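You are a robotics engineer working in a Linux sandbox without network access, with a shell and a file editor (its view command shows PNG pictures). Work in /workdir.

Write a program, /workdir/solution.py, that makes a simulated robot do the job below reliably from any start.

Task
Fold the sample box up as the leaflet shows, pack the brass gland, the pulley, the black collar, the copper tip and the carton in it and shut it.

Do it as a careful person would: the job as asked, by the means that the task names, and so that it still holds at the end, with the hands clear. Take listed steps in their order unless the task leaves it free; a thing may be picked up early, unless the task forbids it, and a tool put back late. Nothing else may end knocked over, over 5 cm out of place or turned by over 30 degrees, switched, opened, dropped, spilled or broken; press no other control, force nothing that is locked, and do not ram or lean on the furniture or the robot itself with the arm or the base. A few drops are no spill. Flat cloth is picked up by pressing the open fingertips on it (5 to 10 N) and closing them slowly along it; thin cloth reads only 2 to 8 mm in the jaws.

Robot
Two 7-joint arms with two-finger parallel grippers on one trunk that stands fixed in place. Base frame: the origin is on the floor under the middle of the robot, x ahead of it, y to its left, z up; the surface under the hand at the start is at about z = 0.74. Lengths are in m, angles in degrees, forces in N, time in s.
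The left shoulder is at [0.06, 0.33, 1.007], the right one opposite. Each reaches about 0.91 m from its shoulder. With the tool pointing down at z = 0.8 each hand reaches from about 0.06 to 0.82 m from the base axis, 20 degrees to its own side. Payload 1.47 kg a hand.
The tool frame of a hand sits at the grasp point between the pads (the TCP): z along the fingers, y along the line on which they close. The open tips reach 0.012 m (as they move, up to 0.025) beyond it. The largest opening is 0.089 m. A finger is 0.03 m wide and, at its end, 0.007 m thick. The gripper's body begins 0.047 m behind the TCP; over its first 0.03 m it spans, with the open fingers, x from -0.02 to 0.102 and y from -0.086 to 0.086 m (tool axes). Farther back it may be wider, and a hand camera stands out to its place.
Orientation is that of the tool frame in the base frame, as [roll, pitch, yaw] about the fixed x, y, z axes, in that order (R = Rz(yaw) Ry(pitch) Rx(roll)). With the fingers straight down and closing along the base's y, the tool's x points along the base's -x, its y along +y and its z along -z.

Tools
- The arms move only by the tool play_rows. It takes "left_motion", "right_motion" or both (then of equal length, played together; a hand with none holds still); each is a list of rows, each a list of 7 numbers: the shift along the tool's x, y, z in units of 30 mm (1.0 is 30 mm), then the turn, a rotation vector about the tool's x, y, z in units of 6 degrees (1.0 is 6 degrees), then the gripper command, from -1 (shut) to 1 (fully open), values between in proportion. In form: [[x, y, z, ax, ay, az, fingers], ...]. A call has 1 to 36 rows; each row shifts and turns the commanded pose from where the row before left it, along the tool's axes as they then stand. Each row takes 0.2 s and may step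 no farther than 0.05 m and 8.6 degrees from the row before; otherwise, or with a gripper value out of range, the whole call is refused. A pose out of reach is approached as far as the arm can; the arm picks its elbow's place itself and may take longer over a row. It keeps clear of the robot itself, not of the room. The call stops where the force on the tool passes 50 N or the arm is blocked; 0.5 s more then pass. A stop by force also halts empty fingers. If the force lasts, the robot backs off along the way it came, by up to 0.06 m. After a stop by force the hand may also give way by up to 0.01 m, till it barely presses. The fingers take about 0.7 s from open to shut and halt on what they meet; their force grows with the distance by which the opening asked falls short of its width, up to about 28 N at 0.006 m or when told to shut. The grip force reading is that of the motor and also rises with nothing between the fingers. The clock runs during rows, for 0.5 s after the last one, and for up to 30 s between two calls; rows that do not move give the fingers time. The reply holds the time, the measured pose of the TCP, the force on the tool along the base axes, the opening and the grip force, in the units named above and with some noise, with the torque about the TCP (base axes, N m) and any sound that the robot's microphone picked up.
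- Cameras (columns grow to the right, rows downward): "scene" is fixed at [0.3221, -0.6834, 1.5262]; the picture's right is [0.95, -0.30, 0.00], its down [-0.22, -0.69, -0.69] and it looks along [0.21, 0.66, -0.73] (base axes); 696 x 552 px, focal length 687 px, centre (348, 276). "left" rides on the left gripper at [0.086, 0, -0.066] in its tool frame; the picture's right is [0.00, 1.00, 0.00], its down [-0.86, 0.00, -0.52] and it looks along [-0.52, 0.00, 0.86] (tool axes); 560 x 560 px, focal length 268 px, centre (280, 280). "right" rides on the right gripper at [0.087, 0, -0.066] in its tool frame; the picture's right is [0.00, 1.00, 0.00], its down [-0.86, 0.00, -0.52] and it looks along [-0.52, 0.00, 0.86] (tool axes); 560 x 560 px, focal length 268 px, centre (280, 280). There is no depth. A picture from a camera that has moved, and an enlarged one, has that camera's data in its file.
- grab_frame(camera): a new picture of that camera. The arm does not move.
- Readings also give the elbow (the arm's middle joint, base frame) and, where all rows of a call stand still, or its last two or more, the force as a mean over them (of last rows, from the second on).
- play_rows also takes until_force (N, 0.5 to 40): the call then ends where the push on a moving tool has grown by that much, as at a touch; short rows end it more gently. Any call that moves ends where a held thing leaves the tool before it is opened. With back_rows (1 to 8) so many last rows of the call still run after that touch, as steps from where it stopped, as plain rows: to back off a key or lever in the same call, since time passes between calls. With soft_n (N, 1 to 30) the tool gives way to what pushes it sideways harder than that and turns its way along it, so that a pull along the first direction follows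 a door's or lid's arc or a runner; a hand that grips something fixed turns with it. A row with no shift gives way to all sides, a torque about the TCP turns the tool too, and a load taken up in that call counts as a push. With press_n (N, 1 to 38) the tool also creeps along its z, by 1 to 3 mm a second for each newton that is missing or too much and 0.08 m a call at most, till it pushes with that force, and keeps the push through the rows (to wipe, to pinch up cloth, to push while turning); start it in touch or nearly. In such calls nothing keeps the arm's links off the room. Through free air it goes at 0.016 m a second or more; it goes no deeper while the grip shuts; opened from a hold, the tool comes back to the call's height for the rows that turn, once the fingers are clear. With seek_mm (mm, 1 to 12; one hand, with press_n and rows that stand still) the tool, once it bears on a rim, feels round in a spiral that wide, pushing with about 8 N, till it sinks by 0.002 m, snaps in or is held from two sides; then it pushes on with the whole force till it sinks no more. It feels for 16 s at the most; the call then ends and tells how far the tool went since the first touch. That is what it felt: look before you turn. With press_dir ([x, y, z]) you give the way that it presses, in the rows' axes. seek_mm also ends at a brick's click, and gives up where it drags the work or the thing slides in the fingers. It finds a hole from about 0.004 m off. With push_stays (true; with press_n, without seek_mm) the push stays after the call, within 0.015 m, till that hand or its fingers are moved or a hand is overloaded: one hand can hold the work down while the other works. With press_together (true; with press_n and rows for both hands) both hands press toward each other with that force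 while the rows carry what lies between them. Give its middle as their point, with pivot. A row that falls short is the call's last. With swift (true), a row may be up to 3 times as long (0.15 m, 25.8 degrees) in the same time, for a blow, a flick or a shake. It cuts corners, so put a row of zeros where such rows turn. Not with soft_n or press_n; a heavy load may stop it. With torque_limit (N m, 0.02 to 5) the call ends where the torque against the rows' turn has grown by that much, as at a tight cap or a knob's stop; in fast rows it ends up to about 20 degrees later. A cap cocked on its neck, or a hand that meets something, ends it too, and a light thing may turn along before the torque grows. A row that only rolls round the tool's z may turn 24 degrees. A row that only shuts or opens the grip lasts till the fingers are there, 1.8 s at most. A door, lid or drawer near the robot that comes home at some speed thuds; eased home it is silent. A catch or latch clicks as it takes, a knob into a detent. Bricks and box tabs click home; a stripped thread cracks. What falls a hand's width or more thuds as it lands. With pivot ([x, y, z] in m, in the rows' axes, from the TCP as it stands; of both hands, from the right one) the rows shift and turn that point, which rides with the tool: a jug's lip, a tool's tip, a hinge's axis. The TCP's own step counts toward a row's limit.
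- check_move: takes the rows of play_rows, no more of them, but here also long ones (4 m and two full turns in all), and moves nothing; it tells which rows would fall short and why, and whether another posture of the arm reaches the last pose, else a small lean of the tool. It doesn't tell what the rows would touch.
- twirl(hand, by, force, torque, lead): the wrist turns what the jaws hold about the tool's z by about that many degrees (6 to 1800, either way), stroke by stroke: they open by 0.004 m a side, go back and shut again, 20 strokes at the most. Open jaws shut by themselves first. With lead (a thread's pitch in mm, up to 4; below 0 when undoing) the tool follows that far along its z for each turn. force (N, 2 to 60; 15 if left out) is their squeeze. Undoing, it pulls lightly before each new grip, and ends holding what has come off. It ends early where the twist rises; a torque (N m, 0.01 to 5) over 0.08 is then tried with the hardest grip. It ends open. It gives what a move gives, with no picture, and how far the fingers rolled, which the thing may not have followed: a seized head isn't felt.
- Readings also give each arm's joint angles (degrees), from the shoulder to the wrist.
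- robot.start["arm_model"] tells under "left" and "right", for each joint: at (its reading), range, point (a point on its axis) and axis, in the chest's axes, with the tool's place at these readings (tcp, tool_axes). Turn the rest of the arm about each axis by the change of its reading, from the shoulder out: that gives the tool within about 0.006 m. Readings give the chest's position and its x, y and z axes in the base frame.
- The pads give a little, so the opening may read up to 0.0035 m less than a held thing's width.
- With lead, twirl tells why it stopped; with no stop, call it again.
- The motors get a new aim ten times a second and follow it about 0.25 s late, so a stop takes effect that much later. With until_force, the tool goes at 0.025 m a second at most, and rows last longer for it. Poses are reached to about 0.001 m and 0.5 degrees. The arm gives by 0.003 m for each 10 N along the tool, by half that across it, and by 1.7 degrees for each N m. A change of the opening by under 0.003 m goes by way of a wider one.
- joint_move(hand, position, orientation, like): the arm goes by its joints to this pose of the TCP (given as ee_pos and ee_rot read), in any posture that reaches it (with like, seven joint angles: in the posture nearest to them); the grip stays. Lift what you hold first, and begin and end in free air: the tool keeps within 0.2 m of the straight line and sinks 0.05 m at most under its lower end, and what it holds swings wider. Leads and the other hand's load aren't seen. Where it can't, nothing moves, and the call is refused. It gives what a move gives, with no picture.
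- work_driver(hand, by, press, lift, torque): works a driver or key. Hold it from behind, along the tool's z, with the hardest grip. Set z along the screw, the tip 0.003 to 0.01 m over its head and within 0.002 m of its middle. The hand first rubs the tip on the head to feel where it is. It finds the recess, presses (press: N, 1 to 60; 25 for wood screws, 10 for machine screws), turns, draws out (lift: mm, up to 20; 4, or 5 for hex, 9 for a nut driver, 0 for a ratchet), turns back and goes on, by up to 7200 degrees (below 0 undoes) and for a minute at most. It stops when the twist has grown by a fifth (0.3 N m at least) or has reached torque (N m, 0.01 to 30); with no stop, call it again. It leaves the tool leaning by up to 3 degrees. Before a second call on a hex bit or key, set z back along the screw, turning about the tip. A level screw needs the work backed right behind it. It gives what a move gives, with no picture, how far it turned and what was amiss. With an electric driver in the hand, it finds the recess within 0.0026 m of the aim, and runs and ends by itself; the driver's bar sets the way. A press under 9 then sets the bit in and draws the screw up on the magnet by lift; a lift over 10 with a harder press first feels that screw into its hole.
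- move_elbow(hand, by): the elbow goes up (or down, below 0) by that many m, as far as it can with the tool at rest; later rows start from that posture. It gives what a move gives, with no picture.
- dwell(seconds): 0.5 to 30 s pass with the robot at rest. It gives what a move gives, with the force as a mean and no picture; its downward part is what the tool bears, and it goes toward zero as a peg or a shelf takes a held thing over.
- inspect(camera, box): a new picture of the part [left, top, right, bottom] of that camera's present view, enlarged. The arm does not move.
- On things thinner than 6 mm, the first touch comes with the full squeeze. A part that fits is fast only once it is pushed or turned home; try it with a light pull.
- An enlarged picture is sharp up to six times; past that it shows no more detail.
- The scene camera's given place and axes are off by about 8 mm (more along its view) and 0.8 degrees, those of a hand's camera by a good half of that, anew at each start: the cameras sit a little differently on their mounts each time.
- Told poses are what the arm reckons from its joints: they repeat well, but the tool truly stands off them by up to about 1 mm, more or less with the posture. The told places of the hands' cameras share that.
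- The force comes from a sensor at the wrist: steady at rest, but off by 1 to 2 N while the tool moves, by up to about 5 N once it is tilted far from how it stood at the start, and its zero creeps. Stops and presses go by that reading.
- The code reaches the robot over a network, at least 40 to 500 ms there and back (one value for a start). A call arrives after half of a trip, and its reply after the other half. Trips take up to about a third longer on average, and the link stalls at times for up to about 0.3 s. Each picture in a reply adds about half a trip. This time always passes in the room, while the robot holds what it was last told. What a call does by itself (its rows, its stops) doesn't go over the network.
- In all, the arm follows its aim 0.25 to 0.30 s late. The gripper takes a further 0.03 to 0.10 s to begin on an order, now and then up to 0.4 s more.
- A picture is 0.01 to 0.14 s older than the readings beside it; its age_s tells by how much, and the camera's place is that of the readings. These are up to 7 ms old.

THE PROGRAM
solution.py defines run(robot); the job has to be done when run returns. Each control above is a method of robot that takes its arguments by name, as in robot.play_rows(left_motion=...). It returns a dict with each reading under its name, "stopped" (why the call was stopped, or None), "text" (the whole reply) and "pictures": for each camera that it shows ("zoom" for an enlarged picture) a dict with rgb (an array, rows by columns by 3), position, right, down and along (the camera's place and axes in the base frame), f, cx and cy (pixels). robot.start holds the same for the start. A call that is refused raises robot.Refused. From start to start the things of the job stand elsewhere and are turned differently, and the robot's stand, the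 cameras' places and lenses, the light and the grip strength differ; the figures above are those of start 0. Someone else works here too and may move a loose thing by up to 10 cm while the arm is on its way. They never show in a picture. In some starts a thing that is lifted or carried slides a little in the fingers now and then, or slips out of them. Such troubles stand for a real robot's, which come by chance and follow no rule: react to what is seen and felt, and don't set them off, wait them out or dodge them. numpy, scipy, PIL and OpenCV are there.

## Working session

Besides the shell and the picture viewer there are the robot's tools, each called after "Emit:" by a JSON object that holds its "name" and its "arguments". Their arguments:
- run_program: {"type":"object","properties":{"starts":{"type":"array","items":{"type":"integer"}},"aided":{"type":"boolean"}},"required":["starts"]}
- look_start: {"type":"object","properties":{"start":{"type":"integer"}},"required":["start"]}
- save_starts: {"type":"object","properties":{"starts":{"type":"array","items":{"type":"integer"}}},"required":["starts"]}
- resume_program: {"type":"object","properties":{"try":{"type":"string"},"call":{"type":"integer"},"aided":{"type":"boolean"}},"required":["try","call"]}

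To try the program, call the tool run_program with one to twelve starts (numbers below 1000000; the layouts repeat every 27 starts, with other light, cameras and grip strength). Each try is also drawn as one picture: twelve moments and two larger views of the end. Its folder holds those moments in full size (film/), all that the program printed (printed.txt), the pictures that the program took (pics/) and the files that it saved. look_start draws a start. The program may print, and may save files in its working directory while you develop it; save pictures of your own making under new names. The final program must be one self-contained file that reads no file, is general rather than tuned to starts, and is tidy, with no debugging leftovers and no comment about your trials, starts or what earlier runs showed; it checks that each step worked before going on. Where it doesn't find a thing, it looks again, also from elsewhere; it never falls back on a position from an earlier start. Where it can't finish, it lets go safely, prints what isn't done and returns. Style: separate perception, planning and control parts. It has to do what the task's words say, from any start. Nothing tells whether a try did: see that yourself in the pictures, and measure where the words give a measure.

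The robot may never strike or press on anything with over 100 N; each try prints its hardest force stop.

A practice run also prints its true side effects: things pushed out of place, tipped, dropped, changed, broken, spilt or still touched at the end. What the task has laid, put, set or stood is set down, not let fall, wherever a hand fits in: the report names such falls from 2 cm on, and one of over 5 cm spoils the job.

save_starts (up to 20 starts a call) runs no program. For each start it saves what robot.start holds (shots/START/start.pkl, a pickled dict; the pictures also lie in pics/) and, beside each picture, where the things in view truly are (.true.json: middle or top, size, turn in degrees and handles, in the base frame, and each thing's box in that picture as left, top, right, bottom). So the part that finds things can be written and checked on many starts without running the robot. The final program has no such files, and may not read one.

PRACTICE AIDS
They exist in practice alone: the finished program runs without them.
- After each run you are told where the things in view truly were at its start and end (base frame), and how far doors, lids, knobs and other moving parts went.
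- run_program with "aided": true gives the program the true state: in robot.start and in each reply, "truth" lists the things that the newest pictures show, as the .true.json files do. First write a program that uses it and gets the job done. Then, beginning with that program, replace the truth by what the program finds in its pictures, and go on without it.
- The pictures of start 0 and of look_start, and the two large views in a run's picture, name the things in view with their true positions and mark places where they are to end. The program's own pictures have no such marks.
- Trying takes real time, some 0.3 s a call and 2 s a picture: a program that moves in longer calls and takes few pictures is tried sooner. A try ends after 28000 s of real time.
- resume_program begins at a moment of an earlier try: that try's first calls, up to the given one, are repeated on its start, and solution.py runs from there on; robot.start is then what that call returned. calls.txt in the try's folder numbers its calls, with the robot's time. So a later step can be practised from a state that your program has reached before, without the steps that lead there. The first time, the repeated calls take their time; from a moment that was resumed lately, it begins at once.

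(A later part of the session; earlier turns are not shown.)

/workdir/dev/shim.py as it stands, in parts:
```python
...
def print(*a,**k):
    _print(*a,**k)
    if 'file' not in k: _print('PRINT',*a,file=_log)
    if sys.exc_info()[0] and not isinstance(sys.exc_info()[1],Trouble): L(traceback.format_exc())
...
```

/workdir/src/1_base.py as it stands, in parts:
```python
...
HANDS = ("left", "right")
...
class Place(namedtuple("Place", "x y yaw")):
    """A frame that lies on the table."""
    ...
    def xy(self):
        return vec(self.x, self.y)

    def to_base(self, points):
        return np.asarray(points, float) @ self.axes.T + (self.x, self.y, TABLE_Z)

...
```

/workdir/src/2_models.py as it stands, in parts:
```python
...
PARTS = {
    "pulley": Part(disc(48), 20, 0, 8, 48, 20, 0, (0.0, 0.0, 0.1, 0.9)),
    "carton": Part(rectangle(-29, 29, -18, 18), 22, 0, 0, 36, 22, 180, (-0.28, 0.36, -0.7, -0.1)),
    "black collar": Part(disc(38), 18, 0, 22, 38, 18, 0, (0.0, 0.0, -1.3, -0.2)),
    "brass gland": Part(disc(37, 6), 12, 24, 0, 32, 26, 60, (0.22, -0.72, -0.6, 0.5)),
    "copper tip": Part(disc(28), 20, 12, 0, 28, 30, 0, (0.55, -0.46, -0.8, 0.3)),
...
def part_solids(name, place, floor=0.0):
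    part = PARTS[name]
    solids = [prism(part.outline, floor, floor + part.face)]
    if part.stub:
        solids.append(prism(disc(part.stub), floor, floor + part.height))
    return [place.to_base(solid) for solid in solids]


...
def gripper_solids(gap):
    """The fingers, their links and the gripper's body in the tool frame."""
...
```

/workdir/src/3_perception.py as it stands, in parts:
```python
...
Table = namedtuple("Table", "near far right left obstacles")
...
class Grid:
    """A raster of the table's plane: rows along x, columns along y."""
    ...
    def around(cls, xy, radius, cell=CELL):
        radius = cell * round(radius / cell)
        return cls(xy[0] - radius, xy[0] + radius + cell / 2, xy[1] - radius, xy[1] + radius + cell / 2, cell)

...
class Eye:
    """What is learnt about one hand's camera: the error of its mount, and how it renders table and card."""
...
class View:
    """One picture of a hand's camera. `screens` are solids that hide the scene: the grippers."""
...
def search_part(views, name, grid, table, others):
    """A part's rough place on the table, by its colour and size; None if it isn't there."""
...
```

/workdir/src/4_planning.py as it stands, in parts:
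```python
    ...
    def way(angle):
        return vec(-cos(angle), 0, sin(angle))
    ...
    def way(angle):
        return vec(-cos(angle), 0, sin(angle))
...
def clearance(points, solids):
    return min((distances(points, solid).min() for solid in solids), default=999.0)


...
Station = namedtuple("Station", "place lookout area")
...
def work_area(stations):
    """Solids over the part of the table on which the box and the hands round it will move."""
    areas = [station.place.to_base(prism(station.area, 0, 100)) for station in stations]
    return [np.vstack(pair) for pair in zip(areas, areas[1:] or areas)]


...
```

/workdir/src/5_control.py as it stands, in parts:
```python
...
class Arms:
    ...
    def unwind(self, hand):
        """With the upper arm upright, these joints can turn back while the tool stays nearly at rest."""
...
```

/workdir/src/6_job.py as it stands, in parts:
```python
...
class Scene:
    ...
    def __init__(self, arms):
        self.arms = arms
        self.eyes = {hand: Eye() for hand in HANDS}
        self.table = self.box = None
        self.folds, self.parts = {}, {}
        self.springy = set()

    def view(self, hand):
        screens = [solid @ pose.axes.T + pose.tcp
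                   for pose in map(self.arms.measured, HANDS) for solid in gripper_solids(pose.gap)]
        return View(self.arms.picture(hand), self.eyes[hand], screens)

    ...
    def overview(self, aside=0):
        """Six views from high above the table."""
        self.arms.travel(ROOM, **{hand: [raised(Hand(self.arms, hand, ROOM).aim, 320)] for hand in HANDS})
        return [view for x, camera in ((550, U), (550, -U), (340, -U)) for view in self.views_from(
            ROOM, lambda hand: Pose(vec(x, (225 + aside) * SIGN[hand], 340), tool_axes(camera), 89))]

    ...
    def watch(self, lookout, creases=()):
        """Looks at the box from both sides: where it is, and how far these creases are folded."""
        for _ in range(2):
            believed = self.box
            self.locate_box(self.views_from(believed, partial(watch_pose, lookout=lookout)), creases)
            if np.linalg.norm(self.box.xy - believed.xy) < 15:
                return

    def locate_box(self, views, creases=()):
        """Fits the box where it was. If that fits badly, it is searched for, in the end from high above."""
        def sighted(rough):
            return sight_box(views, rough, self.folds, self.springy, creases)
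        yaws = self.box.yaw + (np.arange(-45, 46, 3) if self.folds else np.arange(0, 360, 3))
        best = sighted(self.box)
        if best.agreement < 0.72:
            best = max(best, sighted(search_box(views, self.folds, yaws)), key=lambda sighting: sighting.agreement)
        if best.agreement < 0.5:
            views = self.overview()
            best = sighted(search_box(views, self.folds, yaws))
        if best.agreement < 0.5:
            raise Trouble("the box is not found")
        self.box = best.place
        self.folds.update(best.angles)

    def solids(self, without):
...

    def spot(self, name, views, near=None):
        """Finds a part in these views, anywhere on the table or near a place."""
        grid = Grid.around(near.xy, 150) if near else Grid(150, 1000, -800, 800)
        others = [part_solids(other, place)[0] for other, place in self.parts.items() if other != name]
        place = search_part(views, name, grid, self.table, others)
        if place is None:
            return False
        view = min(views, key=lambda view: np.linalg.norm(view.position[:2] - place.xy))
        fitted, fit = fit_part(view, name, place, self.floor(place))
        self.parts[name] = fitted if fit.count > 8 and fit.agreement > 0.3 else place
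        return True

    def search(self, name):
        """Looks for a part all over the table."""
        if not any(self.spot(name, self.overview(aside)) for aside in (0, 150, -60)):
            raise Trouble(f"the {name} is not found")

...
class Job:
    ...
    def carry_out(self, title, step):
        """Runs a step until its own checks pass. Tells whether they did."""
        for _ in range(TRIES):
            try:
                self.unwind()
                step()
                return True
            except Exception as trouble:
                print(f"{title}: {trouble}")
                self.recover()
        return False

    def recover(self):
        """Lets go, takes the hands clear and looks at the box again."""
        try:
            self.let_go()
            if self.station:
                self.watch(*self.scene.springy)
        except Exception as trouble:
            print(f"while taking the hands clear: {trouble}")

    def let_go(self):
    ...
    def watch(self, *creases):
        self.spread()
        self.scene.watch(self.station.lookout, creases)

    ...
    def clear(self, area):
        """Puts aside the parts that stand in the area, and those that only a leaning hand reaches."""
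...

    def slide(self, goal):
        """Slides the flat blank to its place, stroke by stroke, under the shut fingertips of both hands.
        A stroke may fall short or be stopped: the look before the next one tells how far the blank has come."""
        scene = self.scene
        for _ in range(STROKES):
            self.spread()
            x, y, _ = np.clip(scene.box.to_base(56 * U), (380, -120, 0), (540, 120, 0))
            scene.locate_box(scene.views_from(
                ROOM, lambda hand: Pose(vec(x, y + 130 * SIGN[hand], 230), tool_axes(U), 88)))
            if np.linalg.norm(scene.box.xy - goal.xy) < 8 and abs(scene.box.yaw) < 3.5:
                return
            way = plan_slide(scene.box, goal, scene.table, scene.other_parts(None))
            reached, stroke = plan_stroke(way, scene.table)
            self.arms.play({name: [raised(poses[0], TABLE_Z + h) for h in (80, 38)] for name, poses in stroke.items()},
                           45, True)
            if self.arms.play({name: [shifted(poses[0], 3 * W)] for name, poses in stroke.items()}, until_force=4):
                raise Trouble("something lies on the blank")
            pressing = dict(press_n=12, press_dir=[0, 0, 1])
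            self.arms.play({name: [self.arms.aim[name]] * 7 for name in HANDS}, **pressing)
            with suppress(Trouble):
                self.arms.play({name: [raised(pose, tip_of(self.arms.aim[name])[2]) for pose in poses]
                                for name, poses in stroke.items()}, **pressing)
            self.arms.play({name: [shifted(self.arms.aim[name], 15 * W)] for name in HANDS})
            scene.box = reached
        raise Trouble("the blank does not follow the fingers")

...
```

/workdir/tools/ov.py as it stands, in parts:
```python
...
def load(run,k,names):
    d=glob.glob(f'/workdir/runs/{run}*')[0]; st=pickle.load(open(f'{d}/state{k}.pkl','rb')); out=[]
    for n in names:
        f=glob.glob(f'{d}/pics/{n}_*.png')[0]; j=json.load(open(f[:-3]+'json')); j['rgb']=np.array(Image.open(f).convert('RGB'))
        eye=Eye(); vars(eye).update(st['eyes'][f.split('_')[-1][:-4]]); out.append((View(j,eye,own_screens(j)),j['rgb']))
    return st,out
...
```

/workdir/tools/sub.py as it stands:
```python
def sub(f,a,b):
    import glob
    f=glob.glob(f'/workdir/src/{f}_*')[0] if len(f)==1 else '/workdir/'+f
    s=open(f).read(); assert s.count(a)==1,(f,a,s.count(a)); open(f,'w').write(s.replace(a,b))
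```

```bash
cd /workdir && cat tools/lib.py; cat runs/097_start38/pics/$(ls runs/097_start38/pics | grep json | sed -n 20p); cat > /tmp/fp.py <<'EOF'
import sys,glob,json,pickle,time
exec(open('/workdir/tools/lib.py').read())
from PIL import Image
def pic(f):
    j=json.load(open(f[:-4]+'.json')); j['rgb']=np.array(Image.open(f).convert('RGB')); return j
def hand_of(p):
    r,d,a=[np.array(p[k]) for k in('right','down','along')]
    x=-0.855*d-0.519*a; z=-0.519*d+0.855*a; A=np.column_stack([x,r,z])
    return np.array(p['position'])*1000-A@(86,0,-66),A
for run in sorted(glob.glob('/workdir/runs/09[67]_*')):
    try: st=pickle.load(open(run+'/state3.pkl','rb'))
    except Exception: continue
    eyes={h:Eye() for h in HANDS}
    for h in HANDS: vars(eyes[h]).update(st['eyes'][h])
    table=Table(*st['table']); parts={n:Place(*v) for n,v in st['parts'].items()}
    fs=sorted(glob.glob(run+'/pics/*.png')); out=[]; n=0; seen=0; t=time.time()
    for a,b in zip(fs,fs[1:]):
        if a.endswith('left.png') and b.endswith('right.png') and int(b.split('/')[-1][:3])==int(a.split('/')[-1][:3])+1:
            P=[pic(a),pic(b)]; H=[hand_of(p) for p in P]
            if not(H[0][0][2]<935 and H[0][1][1,0]<-.9): continue
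            sc=[s@A.T+c for c,A in H for s in gripper_solids(88)]
            views=[View(p,eyes[h],sc) for p,h in zip(P,HANDS)]; n+=1
            for name,near in parts.items():
                others=[part_solids(o,p)[0] for o,p in parts.items() if o!=name]
                pl=search_part(views,name,Grid.around(near.xy,150),table,others)
                if pl is not None:
                    d=np.linalg.norm(pl.xy-near.xy)
                    if d>12: out.append((a.split('/')[-1][:3],name,pl.xy.round().tolist(),round(d)))
                    else: seen+=1
    print(run[-11:],n,seen,'%.1fs'%((time.time()-t)/max(n,1)),out)
EOF
python3 /tmp/fp.py
```

```text
import pickle,json,glob,sys,os,time
for _f in ('1_base','2_models','3_perception','4_planning','5_control','6_job'):
    _p=f'/workdir/src/{_f}.py'
    if os.path.exists(_p): exec(compile(open(_p).read(),_p,'exec'))
np.set_printoptions(precision=1,suppress=True,linewidth=200)
def load_eyes(st):
    eyes={h:Eye() for h in HANDS}
    for h in HANDS: vars(eyes[h]).update({'grey':st['eyes'][h]['table']+(0.3,0.03,0),**st['eyes'][h]})
    return eyes
def own_screens(pic,gap=89):
    A=np.array([pic['right'],pic['down'],pic['along']]); C=np.array([[0,1,0],[-.856,0,-.517],[-.517,0,.856]]); R=A.T@C
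    p=np.array(pic['position'])*1000-R@vec(86,0,-66)
    return [s@R.T+p for s in gripper_solids(gap)]
def true_box(T): b=T['sample box']; return Place(b['centre'][0]*1000,b['centre'][1]*1000,b['yaw']+90)
def shot_truth(s):
    T={}
    for f in glob.glob(f'/workdir/shots/{s}/pics/*.true.json'):
        for t in json.load(open(f))['things']: T[t['name']]=t
    return T
def overlay(view,rgb,solids,col=(255,0,0),k=1):
    im=cv2.resize(rgb,None,fx=k,fy=k,interpolation=cv2.INTER_CUBIC) if rgb.shape[0]==view.shape[0] else rgb
    for s in solids:
        c=view.project(s)
        if not np.isnan(c).any(): cv2.polylines(im,[cv2.convexHull(np.round(((c+.5)*k-.5)*16).astype(np.int32))],True,col,1,cv2.LINE_AA,4)
    return im
{"position": [0.4928, -0.0437, 0.9468], "right": [0.9994, -0.0354, -0.0002], "down": [-0.0302, -0.8566, 0.5151], "along": [-0.0185, -0.5148, -0.8571], "f": 268.2, "cx": 280.0, "cy": 280.0, "age_s": 0.036}096_start27 12 45 0.6s [('053', 'carton', [538.0, -267.0], 42), ('095', 'carton', [541.0, -267.0], 42), ('124', 'carton', [538.0, -270.0], 39), ('144', 'carton', [538.0, -267.0], 42), ('163', 'carton', [538.0, -267.0], 42), ('193', 'carton', [538.0, -267.0], 42), ('220', 'carton', [538.0, -267.0], 42), ('232', 'carton', [541.0, -273.0], 36), ('245', 'carton', [541.0, -276.0], 33), ('276', 'carton', [541.0, -276.0], 33), ('306', 'carton', [541.0, -273.0], 36), ('334', 'carton', [541.0, -273.0], 36)]
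096_start28 12 22 0.6s [('052', 'carton', [543.0, -351.0], 27), ('052', 'brass gland', [446.0, 327.0], 13), ('084', 'carton', [543.0, -351.0], 27), ('084', 'brass gland', [446.0, 327.0], 13), ('114', 'carton', [543.0, -351.0], 27), ('114', 'brass gland', [446.0, 327.0], 13), ('134', 'carton', [543.0, -351.0], 27), ('134', 'brass gland', [446.0, 327.0], 13), ('153', 'carton', [543.0, -351.0], 27), ('153', 'brass gland', [446.0, 327.0], 13), ('184', 'carton', [543.0, -351.0], 27), ('184', 'brass gland', [446.0, 327.0], 13), ('215', 'carton', [543.0, -351.0], 27), ('215', 'brass gland', [443.0, 327.0], 12), ('228', 'carton', [540.0, -354.0], 24), ('245', 'carton', [540.0, -354.0], 24), ('275', 'carton', [540.0, -354.0], 24), ('305', 'carton', [540.0, -354.0], 24), ('334', 'carton', [540.0, -354.0], 24)]
096_start30 12 28 0.6s [('069', 'carton', [500.0, -344.0], 39), ('109', 'carton', [500.0, -344.0], 39), ('138', 'carton', [500.0, -344.0], 39), ('158', 'carton', [500.0, -344.0], 39), ('177', 'carton', [500.0, -344.0], 39), ('177', 'black collar', [522.0, 231.0], 94), ('207', 'carton', [500.0, -344.0], 39), ('207', 'black collar', [522.0, 231.0], 94), ('240', 'carton', [500.0, -344.0], 39), ('240', 'black collar', [522.0, 231.0], 94), ('252', 'carton', [497.0, -353.0], 30), ('252', 'black collar', [522.0, 231.0], 94), ('265', 'carton', [497.0, -353.0], 30), ('265', 'black collar', [522.0, 231.0], 94), ('295', 'carton', [497.0, -353.0], 30), ('295', 'black collar', [522.0, 231.0], 94), ('325', 'carton', [497.0, -353.0], 30), ('325', 'black collar', [522.0, 231.0], 94), ('354', 'carton', [497.0, -353.0], 30), ('354', 'black collar', [522.0, 231.0], 94)]
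096_start31 12 41 0.6s [('085', 'carton', [492.0, -354.0], 33), ('116', 'carton', [492.0, -357.0], 30), ('145', 'carton', [492.0, -357.0], 30), ('164', 'carton', [495.0, -354.0], 33), ('183', 'carton', [492.0, -357.0], 30), ('213', 'carton', [492.0, -357.0], 30), ('244', 'carton', [492.0, -357.0], 30), ('256', 'carton', [501.0, -369.0], 20), ('274', 'carton', [501.0, -369.0], 20), ('304', 'carton', [501.0, -369.0], 20), ('334', 'carton', [501.0, -369.0], 20), ('363', 'carton', [501.0, -369.0], 20)]
096_start32 12 46 0.6s [('302', 'pulley', [586.0, 334.0], 13)]
096_start33 11 32 0.7s [('108', 'carton', [543.0, -187.0], 15), ('108', 'copper tip', [644.0, -211.0], 18), ('137', 'carton', [543.0, -187.0], 15), ('137', 'copper tip', [647.0, -208.0], 15), ('156', 'carton', [543.0, -187.0], 15), ('156', 'copper tip', [644.0, -211.0], 18), ('175', 'carton', [543.0, -187.0], 15), ('175', 'brass gland', [592.0, 466.0], 15), ('175', 'copper tip', [647.0, -208.0], 15), ('206', 'carton', [543.0, -187.0], 15), ('206', 'copper tip', [647.0, -208.0], 15), ('236', 'carton', [543.0, -187.0], 15), ('236', 'copper tip', [647.0, -208.0], 15), ('248', 'copper tip', [641.0, -208.0], 15), ('261', 'copper tip', [644.0, -208.0], 15), ('295', 'copper tip', [644.0, -208.0], 15), ('325', 'copper tip', [644.0, -208.0], 15), ('354', 'copper tip', [644.0, -208.0], 15)]
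096_start34 12 25 0.6s [('064', 'pulley', [343.0, 219.0], 12), ('064', 'carton', [432.0, -292.0], 21), ('100', 'pulley', [343.0, 219.0], 12), ('100', 'carton', [435.0, -292.0], 22), ('129', 'pulley', [343.0, 219.0], 12), ('129', 'carton', [435.0, -292.0], 22), ('149', 'pulley', [343.0, 219.0], 12), ('149', 'carton', [435.0, -295.0], 19), ('169', 'pulley', [343.0, 219.0], 12), ('169', 'carton', [432.0, -292.0], 21), ('199', 'pulley', [343.0, 219.0], 12), ('199', 'carton', [435.0, -295.0], 19), ('227', 'pulley', [343.0, 219.0], 12), ('227', 'carton', [435.0, -292.0], 22), ('257', 'carton', [429.0, -298.0], 15), ('287', 'carton', [429.0, -298.0], 15)]
097_start29 12 41 0.6s []
097_start33 12 46 0.6s [('068', 'carton', [543.0, -187.0], 15), ('104', 'carton', [543.0, -187.0], 15), ('134', 'carton', [543.0, -187.0], 15), ('153', 'carton', [543.0, -187.0], 15), ('153', 'brass gland', [592.0, 466.0], 15), ('173', 'carton', [543.0, -187.0], 15), ('203', 'carton', [543.0, -187.0], 15), ('231', 'carton', [543.0, -187.0], 15), ('231', 'brass gland', [592.0, 466.0], 15)]
097_start35 12 60 0.6s []
097_start36 16 48 0.6s [('102', 'pulley', [316.0, 202.0], 48), ('102', 'carton', [350.0, -195.0], 19), ('102', 'copper tip', [450.0, -393.0], 12), ('137', 'pulley', [313.0, 205.0], 45), ('137', 'carton', [350.0, -195.0], 19), ('165', 'pulley', [313.0, 205.0], 45), ('165', 'carton', [350.0, -195.0], 19), ('165', 'copper tip', [450.0, -393.0], 12), ('185', 'pulley', [313.0, 205.0], 45), ('185', 'carton', [350.0, -195.0], 19), ('185', 'copper tip', [450.0, -393.0], 12), ('196', 'pulley', [313.0, 205.0], 45), ('196', 'carton', [350.0, -195.0], 19), ('196', 'copper tip', [450.0, -393.0], 12), ('207', 'pulley', [313.0, 202.0], 48), ('207', 'carton', [350.0, -195.0], 19), ('219', 'pulley', [313.0,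 205.0], 45), ('219', 'carton', [350.0, -195.0], 19), ('231', 'pulley', [313.0, 202.0], 48), ('231', 'carton', [350.0, -195.0], 19), ('250', 'pulley', [340.0, 154.0], 100), ('250', 'carton', [353.0, -195.0], 20), ('284', 'pulley', [340.0, 154.0], 100), ('284', 'carton', [350.0, -195.0], 19), ('284', 'copper tip', [450.0, -393.0], 12), ('313', 'pulley', [340.0, 154.0], 100), ('313', 'carton', [353.0, -195.0], 20), ('329', 'pulley', [340.0, 154.0], 100), ('342', 'pulley', [340.0, 154.0], 100), ('372', 'pulley', [340.0, 154.0], 100), ('401', 'pulley', [340.0, 154.0], 100), ('430', 'pulley', [340.0, 154.0], 100)]
097_start37 12 36 0.7s [('251', 'carton', [435.0, -271.0], 22), ('264', 'carton', [435.0, -274.0], 19), ('294', 'carton', [438.0, -274.0], 18), ('324', 'carton', [435.0, -274.0], 19), ('353', 'carton', [438.0, -274.0], 18)]
097_start38 12 43 0.7s [('059', 'carton', [545.0, -269.0], 15), ('059', 'black collar', [579.0, 408.0], 132), ('095', 'carton', [545.0, -269.0], 15), ('095', 'black collar', [579.0, 408.0], 132), ('125', 'carton', [545.0, -269.0], 15), ('125', 'black collar', [579.0, 408.0], 132), ('144', 'carton', [545.0, -269.0], 15), ('144', 'black collar', [579.0, 408.0], 132), ('164', 'carton', [545.0, -269.0], 15), ('164', 'black collar', [579.0, 408.0], 132), ('194', 'carton', [545.0, -269.0], 15), ('194', 'black collar', [579.0, 408.0], 132), ('220', 'carton', [548.0, -269.0], 13), ('220', 'black collar', [579.0, 408.0], 132), ('250', 'black collar', [582.0, 411.0], 134), ('280', 'black collar', [579.0, 411.0], 135), ('339', 'black collar', [579.0, 411.0], 135)]
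097_start39 12 29 0.8s [('098', 'pulley', [235.0, 429.0], 123), ('098', 'carton', [443.0, -263.0], 36), ('098', 'black collar', [237.0, 385.0], 87), ('132', 'pulley', [238.0, 429.0], 120), ('132', 'carton', [443.0, -263.0], 36), ('132', 'black collar', [237.0, 388.0], 85), ('161', 'pulley', [235.0, 429.0], 123), ('161', 'carton', [440.0, -263.0], 36), ('161', 'black collar', [237.0, 382.0], 90), ('180', 'pulley', [238.0, 426.0], 120), ('180', 'carton', [443.0, -263.0], 36), ('180', 'black collar', [234.0, 385.0], 89), ('199', 'pulley', [238.0, 426.0], 120), ('199', 'carton', [440.0, -263.0], 36), ('199', 'black collar', [237.0, 382.0], 90), ('229', 'pulley', [238.0, 426.0], 120), ('229', 'carton', [443.0, -263.0], 36), ('229', 'black collar', [237.0, 385.0], 87), ('262', 'pulley', [238.0, 426.0], 120), ('262', 'carton', [440.0, -266.0], 33), ('262', 'black collar', [237.0, 382.0], 90), ('274', 'carton', [443.0, -272.0], 27), ('287', 'carton', [443.0, -272.0], 27), ('287', 'black collar', [234.0, 379.0], 94), ('317', 'carton', [443.0, -272.0], 27), ('317', 'black collar', [234.0, 376.0], 97), ('346', 'carton', [443.0, -272.0], 27), ('346', 'black collar', [231.0, 379.0], 96), ('375', 'carton', [443.0, -272.0], 27), ('375', 'black collar', [234.0, 367.0], 105)]
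097_start40 12 34 0.6s [('080', 'carton', [473.0, -271.0], 19), ('120', 'carton', [473.0, -268.0], 22), ('149', 'carton', [473.0, -268.0], 22), ('168', 'carton', [473.0, -271.0], 19), ('187', 'carton', [473.0, -271.0], 19), ('217', 'carton', [473.0, -268.0], 22), ('243', 'carton', [473.0, -268.0], 22)]
```

```bash
cd /workdir && cat > /tmp/e.py <<'EOF'
exec(open('/workdir/tools/sub.py').read())
sub('6', '''        self.springy = set()

    def view''', '''        self.springy = set()
        self.last_views = []

    def view''')
sub('6', '''        self.parts = {}
        for name in PARTS:
            self.spot(name, views)
        for name in PARTS:
            if name not in self.parts:
                self.search(name)
''', '''        self.parts = {}
        self.find_parts(views)

    def find_parts(self, views):
        for name in [name for name in PARTS if not self.spot(name, views)]:
            self.search(name)
''')
sub('6', '''        self.box = best.place
        self.folds.update(best.angles)
''', '''        self.box, self.last_views = best.place, views
        self.folds.update(best.angles)
''')
sub('6', '''        grid = Grid.around(near.xy, 150) if near else Grid(150, 1000, -800, 800)
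        others = [part_solids(other, place)[0] for other, place in self.parts.items() if other != name]
        place = search_part(views, name, grid, self.table, others)
        if place is None:
''', '''        place = self.rough_place(name, views, Grid.around(near.xy, 150) if near else Grid(150, 1000, -800, 800))
        if place is None:
''')
sub('6', '''    def spot(self, name, views, near=None):
''', '''    def rough_place(self, name, views, grid):
        others = [part_solids(other, place)[0] for other, place in self.parts.items() if other != name]
        return search_part(views, name, grid, self.table, others)

    def shows_part_in(self, area):
        """Whether the last look at the box showed a part in this area."""
        places = [self.rough_place(name, self.last_views, Grid.around(self.box.xy, 300)) for name in PARTS]
        return any(place and clearance(place.to_base(np.zeros(3)), area) < 10 for place in places)

    def spot(self, name, views, near=None):
''')
sub('6', '''                self.unwind()
                step()
''', '''                self.unwind()
                self.keep_clear()
                step()
''')
sub('6', '''        """Lets go, takes the hands clear and looks at the box again."""
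''', '''        """Lets go, takes the hands clear and looks again."""
''')
sub('6', '''                self.watch(*self.scene.springy)
''', '''                self.watch(*self.scene.springy)
            elif self.stations:
                self.scene.find_parts(self.scene.overview())
''')
sub('6', '''    def slide(self, goal):
''', '''    def keep_clear(self):
        """Until the packing begins, puts aside any part that has got in the way."""
        if self.station and self.station is not self.stations[-1]:
            area = work_area(self.stations)
            if self.scene.shows_part_in(area):
                self.scene.find_parts(self.scene.overview())
                self.clear(area)
                self.watch()

    def slide(self, goal):
''')
EOF
python3 /tmp/e.py; awk 'length>120{print FILENAME": "FNR}' src/*
python3 - <<'EOF'
s=open('/tmp/fp.py').read()
a=s.index("            for name,near in parts.items():"); b=s.index("    print(run")
s=s[:a]+'''            area=work_area([Station(Place(*x[0]),None,x[2]) for x in st['stations']])
            mid=(H[0][0]+H[1][0])[:2]/2-(30 if H[0][0][2]<890 else 130,0)
            for name in parts:
                others=[part_solids(o,p)[0] for o,p in parts.items() if o!=name]
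                pl=search_part(views,name,Grid.around(mid,300),table,others)
                if pl is not None:
                    d=clearance(pl.to_base(np.zeros(3)),area)
                    if d<14: out.append((a.split('/')[-1][:3],name[:3],*map(int,pl.xy),round(d)))
'''+s[b:]
open('/tmp/fp.py','w').write(s.replace('09[67]_','09[067]_'))
EOF
python3 /tmp/fp.py | cut -c1-400
```

```text
090_start14 12 0 0.7s []
090_start15 12 0 0.7s []
090_start16 12 0 0.6s []
090_start17 12 0 0.7s []
096_start27 12 0 0.7s [('232', 'pul', 283, 3, 1), ('245', 'pul', 284, 3, 2), ('276', 'pul', 284, 4, 0), ('306', 'pul', 284, 4, 1), ('334', 'pul', 284, 4, 0)]
096_start28 12 0 0.7s []
096_start30 12 0 0.7s [('177', 'bla', 524, 229, -16), ('207', 'bla', 522, 229, -16), ('240', 'bla', 522, 229, -16), ('252', 'bla', 522, 229, -16), ('265', 'bla', 521, 229, -16), ('295', 'bla', 524, 229, -16), ('325', 'bla', 523, 229, -16), ('354', 'bla', 523, 229, -16)]
096_start31 12 0 0.7s []
096_start32 12 0 0.7s [('224', 'bla', 279, -21, -35), ('241', 'bla', 280, -22, -36), ('302', 'bla', 278, -22, -34), ('331', 'bla', 279, -22, -34)]
096_start33 11 0 0.7s []
096_start34 12 0 0.7s [('257', 'cop', 299, -66, -55), ('287', 'cop', 296, 67, -52), ('317', 'cop', 299, -68, -55), ('346', 'cop', 299, 66, -55)]
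097_start29 12 0 0.7s [('366', 'cop', 308, 128, -84)]
097_start33 12 0 0.6s []
097_start35 12 0 0.6s []
097_start36 16 0 0.7s [('102', 'pul', 315, 202, -3), ('137', 'pul', 313, 203, -2), ('165', 'pul', 313, 205, 0), ('185', 'pul', 313, 202, -2), ('196', 'pul', 313, 203, -2), ('207', 'pul', 313, 203, -2), ('219', 'pul', 312, 206, 1), ('231', 'pul', 312, 202, -3), ('250', 'pul', 342, 151, -54), ('284', 'pul', 341, 150, -54), ('313', 'pul', 341, 151, -53), ('329', 'pul', 342, 154, -50), ('342', 'pul', 
097_start37 12 0 0.7s [('251', 'pul', 331, 183, -51), ('264', 'pul', 331, 186, -51), ('294', 'pul', 331, 184, -51), ('324', 'pul', 331, 183, -51), ('353', 'pul', 331, 183, -51)]
097_start38 12 0 0.7s [('232', 'pul', 282, -96, -38), ('250', 'pul', 281, -99, -36), ('280', 'pul', 284, -98, -39), ('310', 'pul', 284, -98, -39), ('339', 'pul', 283, -101, -39)]
097_start39 12 0 0.7s []
097_start40 12 0 0.7s []
```

```bash
cd /workdir && wc -l src/* && cat src/3_perception.py
```

```text
   90 src/1_base.py
   95 src/2_models.py
  329 src/3_perception.py
  534 src/4_planning.py
  279 src/5_control.py
  592 src/6_job.py
 1919 total
# ======================================================================================================
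# Perception
# ======================================================================================================

CELL = 3.0
Table = namedtuple("Table", "near far right left obstacles")
Fit = namedtuple("Fit", "values count agreement error")
Sighting = namedtuple("Sighting", "agreement place angles")


class Grid:
    """A raster of the table's plane: rows along x, columns along y."""

    def __init__(self, x0, x1, y0, y1, cell=CELL):
        self.origin, self.cell = vec(x0, y0), cell
        self.x, self.y = np.meshgrid(np.arange(x0, x1, cell), np.arange(y0, y1, cell), indexing="ij")

    @classmethod
    def around(cls, xy, radius, cell=CELL):
        radius = cell * round(radius / cell)
        return cls(xy[0] - radius, xy[0] + radius + cell / 2, xy[1] - radius, xy[1] + radius + cell / 2, cell)

    def points(self, height):
        return np.stack([self.x, self.y, np.full(self.x.shape, TABLE_Z + height)], -1)

    def fill(self, outlines):
        return filled(self.x.shape, [((np.asarray(o)[:, :2] - self.origin) / self.cell)[:, ::-1] for o in outlines])


def filled(shape, point_sets):
    """A mask of the convex hulls of sets of (column, row) points."""
    mask = np.zeros(shape, np.uint8)
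    for points in point_sets:
        hull = cv2.convexHull(np.round(np.clip(points, -4000, 4000) * 16).astype(np.int32))
        cv2.fillConvexPoly(mask, hull, 1, shift=4)
    return mask


def grown(mask, radius):
    return cv2.dilate(mask.astype(np.uint8), cv2.getStructuringElement(cv2.MORPH_ELLIPSE, (2 * radius + 1,) * 2)) > 0


def sample(image, pixels):
    pixels = np.nan_to_num(pixels, nan=-9).astype(np.float32)
    return cv2.remap(image.astype(np.float32), pixels[..., 0], pixels[..., 1], cv2.INTER_LINEAR)


class Eye:
    """What is learnt about one hand's camera: the error of its mount, and how it renders table and card."""

    def __init__(self):
        self.mount = np.zeros(6)
        self.table = self.card = self.grey = None

    def learn_colours(self, views):
        grid = Grid(450, 800, -450, 450, 8)
        tints = np.vstack([view.on_plane(view.tint, grid, 0)[view.on_plane(view.clear, grid, 0) > 0.99]
                           for view in views])
        self.table = np.median(tints[tints[:, 0] < np.median(tints[:, 0]) + 0.1], axis=0)
        self.card, self.grey = self.table + (0.49, -0.27, 0.03), self.table + (0.3, 0.03, 0)
        for radius in (0.2, 0.1):
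            alike = np.linalg.norm((tints - self.card)[:, :2], axis=1) < radius
            if alike.sum() > 50:
                self.card = np.median(tints[alike], axis=0)


class View:
    """One picture of a hand's camera. `screens` are solids that hide the scene: the grippers."""

    def __init__(self, picture, eye, screens):
        self.eye, self.focal = eye, picture["f"]
        self.centre = vec(picture["cx"], picture["cy"]) - 0.5
        self.position = np.array(picture["position"]) * 1000
        self.axes = np.array([picture["right"], picture["down"], picture["along"]])
        light = np.log(cv2.GaussianBlur(picture["rgb"].astype(np.float32), (0, 0), 0.8) + 4)
        self.tint = np.dstack([light[..., 0] - light[..., 1], light[..., 2] - light[..., 1], light[..., 1]])
        self.shape = self.tint.shape[:2]
        self.clear = ~grown(self.silhouette(screens), 12)

    def project(self, points, mount=None):
        mount = self.eye.mount if mount is None else mount
        local = ((points - self.position) @ self.axes.T - mount[:3]) @ Rotation.from_rotvec(
            np.radians(mount[3:])).as_matrix()
        depth = np.where(local[..., 2:] > 10, local[..., 2:], np.nan)
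        return self.centre + self.focal * local[..., :2] / depth

    def silhouette(self, solids):
        corners = [self.project(solid) for solid in solids]
        corners = [c[~np.isnan(c[:, 0])] for c in corners]
        return filled(self.shape, [c for c in corners if len(c) > 2])

    def on_plane(self, image, grid, height):
        return sample(image, self.project(grid.points(height)))

    def distance(self, tint):
        return np.linalg.norm(self.tint[..., :2] - tint[:2], axis=-1)

    def is_table(self):
        return (self.distance(self.eye.table) < 0.14) & (self.tint[..., 2] > self.eye.table[2] - 1.0) & self.clear

    def card_score(self):
        """1 on card, -1 on the table or, away from it, on the grey room; 0 on anything else."""
        def against(ground):
            axis = (self.eye.card - ground)[:2]
            offset = self.tint[..., :2] - (self.eye.card + ground)[:2] / 2
            along = offset @ axis * 2 / (axis @ axis)
            across = np.abs(offset @ vec(-axis[1], axis[0])) / np.linalg.norm(axis)
            return np.clip(along, -1, 1) * ((across < 0.15) & (np.abs(along) < 2.2))
        return np.where(grown(self.is_table(), 12), against(self.eye.table), against(self.eye.grey)) * self.clear

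    def thing_score(self, ground):
        """-1 on what has the ground's tint, 1 on anything else."""
        dark = ground[2] - self.tint[..., 2]
        return np.clip(np.maximum((self.distance(ground) - 0.18) / 0.1, (dark - 0.85) / 0.25), -1, 1) * self.clear

    def part_score(self, name):
        """1 where no known colour is nearer than that part's, down to 0 where one is clearly nearer."""
        grey, tints = self.eye.grey, [part.tint for part in PARTS.values()]
        tints += [(*(ground - grey)[:2], -1.3, 0.2) for ground in (self.eye.table, self.eye.card)]
        red, blue, light = np.moveaxis(self.tint - grey, -1, 0)
        misses = np.array([(red - r) ** 2 + (blue - b) ** 2 + 0.1 * (light - np.clip(light, low, high)) ** 2
                           for r, b, low, high in tints])
        return np.clip(1 - (misses[list(PARTS).index(name)] - misses.min(0)) / 0.04, 0, 1) * self.clear


def outline_edges(view, solids, score, search):
    """Walks round the solids' silhouette and finds where `score` steps from 1 to -1 across it.

    Gives, for each point found: the two corners it lies between and how far along, the outward normal, and
    the pixel of the step; also the share of the points looked at for which a step was found."""
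    covered = view.silhouette(solids)
    rows, first = [], 0
    for solid in solids:
        corners = view.project(solid)
        if not np.isnan(corners).any():
            hull = cv2.convexHull(corners.astype(np.float32), returnPoints=False)[:, 0]
            for a, b in zip(hull, np.roll(hull, -1)):
                side = corners[b] - corners[a]
                length = np.linalg.norm(side)
                if 1.5 < length < 3000:
                    normal = vec(side[1], -side[0]) / length
                    normal *= np.sign(normal @ (corners[a] - corners.mean(0)))
                    count = int(length / 5) + 1
                    rows += [(first + a, first + b, (k + 0.5) / count, *normal) for k in range(count)]
        first += len(solid)
    if not rows:
        return np.zeros((0, 7)), 0.0
    rows = np.array(rows)
    pixels = view.project(edge_points(solids, rows))
    steps = np.arange(-search - 3, search + 3.1, 0.5)
    lines = pixels[:, None] + steps[None, :, None] * rows[:, None, 3:5]
    profile = sample(score, lines)
    outer = sample(covered, lines)[:, (steps > 1.6) & (steps < 5)].max(1) < 0.5
    outer &= (np.abs(profile) > 0.3).mean(1) > 0.7
    means = cv2.blur(profile, (5, 1))
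    inside, outside = means[:, 2:-10], means[:, 10:-2]
    steps = steps[6:-6]
    best = np.argmax(np.minimum(inside, 0.7) - np.maximum(outside, -0.7) - 0.3 * np.abs(profile[:, 6:-6])
                     - 0.1 * np.abs(steps) / search, axis=1)
    index = np.arange(len(rows))
    found = outer & (inside[index, best] > 0.35) & (outside[index, best] < -0.35)
    before, here, after = (profile[index, best + 6 + k] for k in (-1, 0, 1))
    shift = steps[best] + np.clip(here / np.maximum(before - after, 0.1), -0.7, 0.7)
    edges = np.column_stack([rows, pixels + shift[:, None] * rows[:, 3:5]])
    return edges[found], found.sum() / max(outer.sum(), 1)


def edge_points(solids, edges):
    corners, along = np.vstack(solids), edges[:, 2:3]
    return corners[edges[:, 0].astype(int)] * (1 - along) + corners[edges[:, 1].astype(int)] * along


def fit_outline(views, scores, model, start, spread, searches):
    """Adjusts a model's values until its silhouette lies on the edges in the views.

    model(values) gives the solids and, for each view, its camera's mount."""
    start = values = np.array(start, float)
    for search in searches:
        solids, mounts = model(values)
        for view, mount in zip(views, mounts):
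            view.eye.mount = mount
        edges, shares = zip(*[outline_edges(view, solids, score, search) for view, score in zip(views, scores)])

        def misses(trial):
            solids, mounts = model(trial)
            return np.concatenate([((view.project(edge_points(solids, e), mount) - e[:, 5:7]) * e[:, 3:5]).sum(1)
                                   for view, e, mount in zip(views, edges, mounts)] + [(trial - start) / spread])
        values = least_squares(misses, values, loss="cauchy", f_scale=max(0.7, search / 4), max_nfev=12).x
    errors = np.abs(misses(values)[:-len(start)])
    counts = [len(e) for e in edges]
    if not len(errors):
        return Fit(values, 0, 0.0, np.inf)
    return Fit(values, len(errors), np.mean(errors < 1.5) * np.average(shares, weights=counts), errors.mean())


def best_match(grid, image, template_of, yaws, allowed=True):
    """The allowed place at which a turned template, centred on its middle cell, correlates best with the image."""
    best = (-np.inf, None)
    for yaw in yaws:
        response = allowed * cv2.filter2D(image.astype(np.float32), -1, template_of(yaw).astype(np.float32),
                                          borderType=cv2.BORDER_REPLICATE)
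        cell = np.unravel_index(np.argmax(response), response.shape)
        if response[cell] > best[0]:
            best = response[cell], Place(grid.x[cell], grid.y[cell], yaw)
    return best


def fused(views, images, grid, height):
    """The mean of the views' images on a level plane."""
    seen = sum(view.on_plane(view.clear, grid, height) for view in views)
    return sum(view.on_plane(image, grid, height) for view, image in zip(views, images)) / np.maximum(seen, 1)


def search_box(views, folds, yaws=range(0, 360, 3)):
    """The box's rough place anywhere on the table, by its outline from above; None if nothing matches."""
    grid, stamp = Grid(60, 1100, -700, 700, 5), Grid.around((0, 0), 320, 5)
    solids = joined(box_solids(folds))
    card = fused(views, [view.card_score() for view in views], grid, CARD)

    def template(yaw):
        inside = stamp.fill([Place(0, 0, yaw).to_base(solid) for solid in solids]) > 0
        return (2.0 * inside - grown(inside, 3)) / inside.sum()
    score, place = best_match(grid, card, template, yaws)
    return place if score > 0.4 else None


def fit_box(views, place, folds, loose=(), searches=(16, 8, 4, 3)):
    """Refines the box's place and the angles of the `loose` creases."""
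    mounts = [view.eye.mount for view in views]

    def model(values):
        solids = joined(box_solids({**folds, **dict(zip(loose, values[3:]))}))
        return [Place(*values[:3]).to_base(solid) for solid in solids], mounts
    fit = fit_outline(views, [view.card_score() for view in views], model, [*place, *(folds[n] for n in loose)],
                      [6, 6, 3] + [6] * len(loose), searches)
    return Place(*fit.values[:3]), dict(zip(loose, fit.values[3:])), fit


def measure_fold(views, place, folds, name):
    """The angle of one crease at which the box covers most card and least table; in doubt, the expected one."""
    scores = [view.card_score() for view in views]

    def merit(angle):
        solids = [place.to_base(solid) for solid in joined(box_solids({**folds, name: angle}))]
        return (sum(score[view.silhouette(solids) > 0].sum() for view, score in zip(views, scores))
                - 2 * abs(angle - folds.get(name, 0)))
    return max(range(0, 109, 4), key=merit)


def sight_box(views, rough, folds, springy, unknown):
    """Fits the box from a rough place on. Springy creases stand about as thought, unknown ones at any angle."""
    if rough is None:
        return Sighting(0.0, None, {})
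    place, folds = fit_box(views, rough, folds, searches=(16, 8))[0], dict(folds)
    for name in unknown:
        folds[name] = measure_fold(views, place, folds, name)
    place, angles, fit = fit_box(views, place, folds, sorted({*springy, *unknown}))
    return Sighting(fit.agreement * (fit.count > 40), place._replace(yaw=wrap(place.yaw)), angles)


def calibrate(views, place, doubt):
    """Finds the flat blank's place together with the errors of the cameras' mounts."""
    eyes = list(dict.fromkeys(view.eye for view in views))
    solids = joined(box_solids({}))

    def model(values):
        mounts = dict(zip(eyes, values[3:].reshape(-1, 6)))
        return [Place(*values[:3]).to_base(solid) for solid in solids], [mounts[view.eye] for view in views]
    fit = fit_outline(views, [view.card_score() for view in views], model,
                      np.concatenate([place] + [eye.mount for eye in eyes]),
                      [20, 20, 10] + ([doubt] * 3 + [doubt / 8] * 3) * len(eyes), (16, 10, 5, 3, 3))
    for eye, mount in zip(eyes, fit.values[3:].reshape(-1, 6)):
        eye.mount = mount
    return Place(*fit.values[:3]), fit


def find_table(views, blank):
    """The table's rims, and the outlines of large things that stand on it."""
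    grid = Grid(100, 1200, -800, 800, 4)
    votes = [view.on_plane(view.is_table(), grid, 0) > 0.5 for view in views]
    seen = sum(view.on_plane(view.clear, grid, 0) > 0.99 for view in views)
    _, labels, stats, _ = cv2.connectedComponentsWithStats(
        cv2.morphologyEx((sum(votes) > 0.4 * seen).astype(np.uint8), cv2.MORPH_OPEN, np.ones((5, 5))))
    top = np.isin(labels, 1 + np.flatnonzero(stats[1:, cv2.CC_STAT_AREA] > 1000))
    if top.sum() < 10000:
        return None
    columns, rows = top.sum(0) > 20, top.sum(1) > 20
    near = np.percentile(np.where(top, grid.x, np.inf).min(0)[columns], 35)
    far = np.percentile(np.where(top, grid.x, -np.inf).max(0)[columns], 75)
    right = np.percentile(np.where(top, grid.y, np.inf).min(1)[rows], 20)
    left = np.percentile(np.where(top, grid.y, -np.inf).max(1)[rows], 80)
    hidden = (seen > 0) & (sum(votes) == 0) & ~grown(grid.fill(map(blank.to_base, joined(box_solids({})))), 2)
    hidden &= (grid.x > near + 20) & (grid.x < far - 30) & (grid.y > right + 20) & (grid.y < left - 20)
    cores = cv2.morphologyEx(hidden.astype(np.uint8), cv2.MORPH_OPEN, np.ones((19, 19)))
    count, labels = cv2.connectedComponents(cores)
    obstacles = []
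    for k in range(1, count):
        whole = hidden & grown(labels == k, 8)
        obstacles.append(cv2.convexHull(np.float32([grid.x[whole], grid.y[whole]]).T)[:, 0].astype(float))
    return Table(near, far, right, left, obstacles)


def search_part(views, name, grid, table, others):
    """A part's rough place on the table, by its colour and size; None if it isn't there."""
    part = PARTS[name]
    stamp = Grid.around((0, 0), 48, grid.cell)
    colour = fused(views, [view.part_score(name) for view in views], grid, part.face) * ~grown(grid.fill(others), 1)
    allowed = grid.fill([rectangle(table.near, table.far - 60, table.right + 40, table.left - 40)]) > 0
    allowed &= ~grown(grid.fill(table.obstacles), 3)

    def template(yaw):
        inside = stamp.fill([Place(0, 0, yaw).to_base(prism(part.outline, 0, 0))]) > 0
        ring = grown(inside, round(12 / grid.cell)) & ~inside
        inside &= np.hypot(stamp.x, stamp.y) >= part.bore / 2
        return inside / inside.sum() - ring / ring.sum()
    score, place = best_match(grid, colour, template, np.arange(0, part.period or 1, 7.5), allowed)
    return place if score > 0.45 else None


def fit_part(view, name, place, floor=0.0):
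    """Refines a part's place in a view from nearly above it."""
    score, period = view.thing_score(view.eye.card if floor else view.eye.table), PARTS[name].period
    fits = [fit_outline([view], [score], lambda values: (part_solids(name, Place(*values), floor), [view.eye.mount]),
                        place._replace(yaw=place.yaw + turned), [8, 8, 15 if period else 0.01], (8, 4, 3))
            for turned in ((0, -20, 20) if period else (0,))]
    fit = max(fits, key=lambda fit: fit.agreement - 0.2 * fit.error)
    return Place(*fit.values), fit
```

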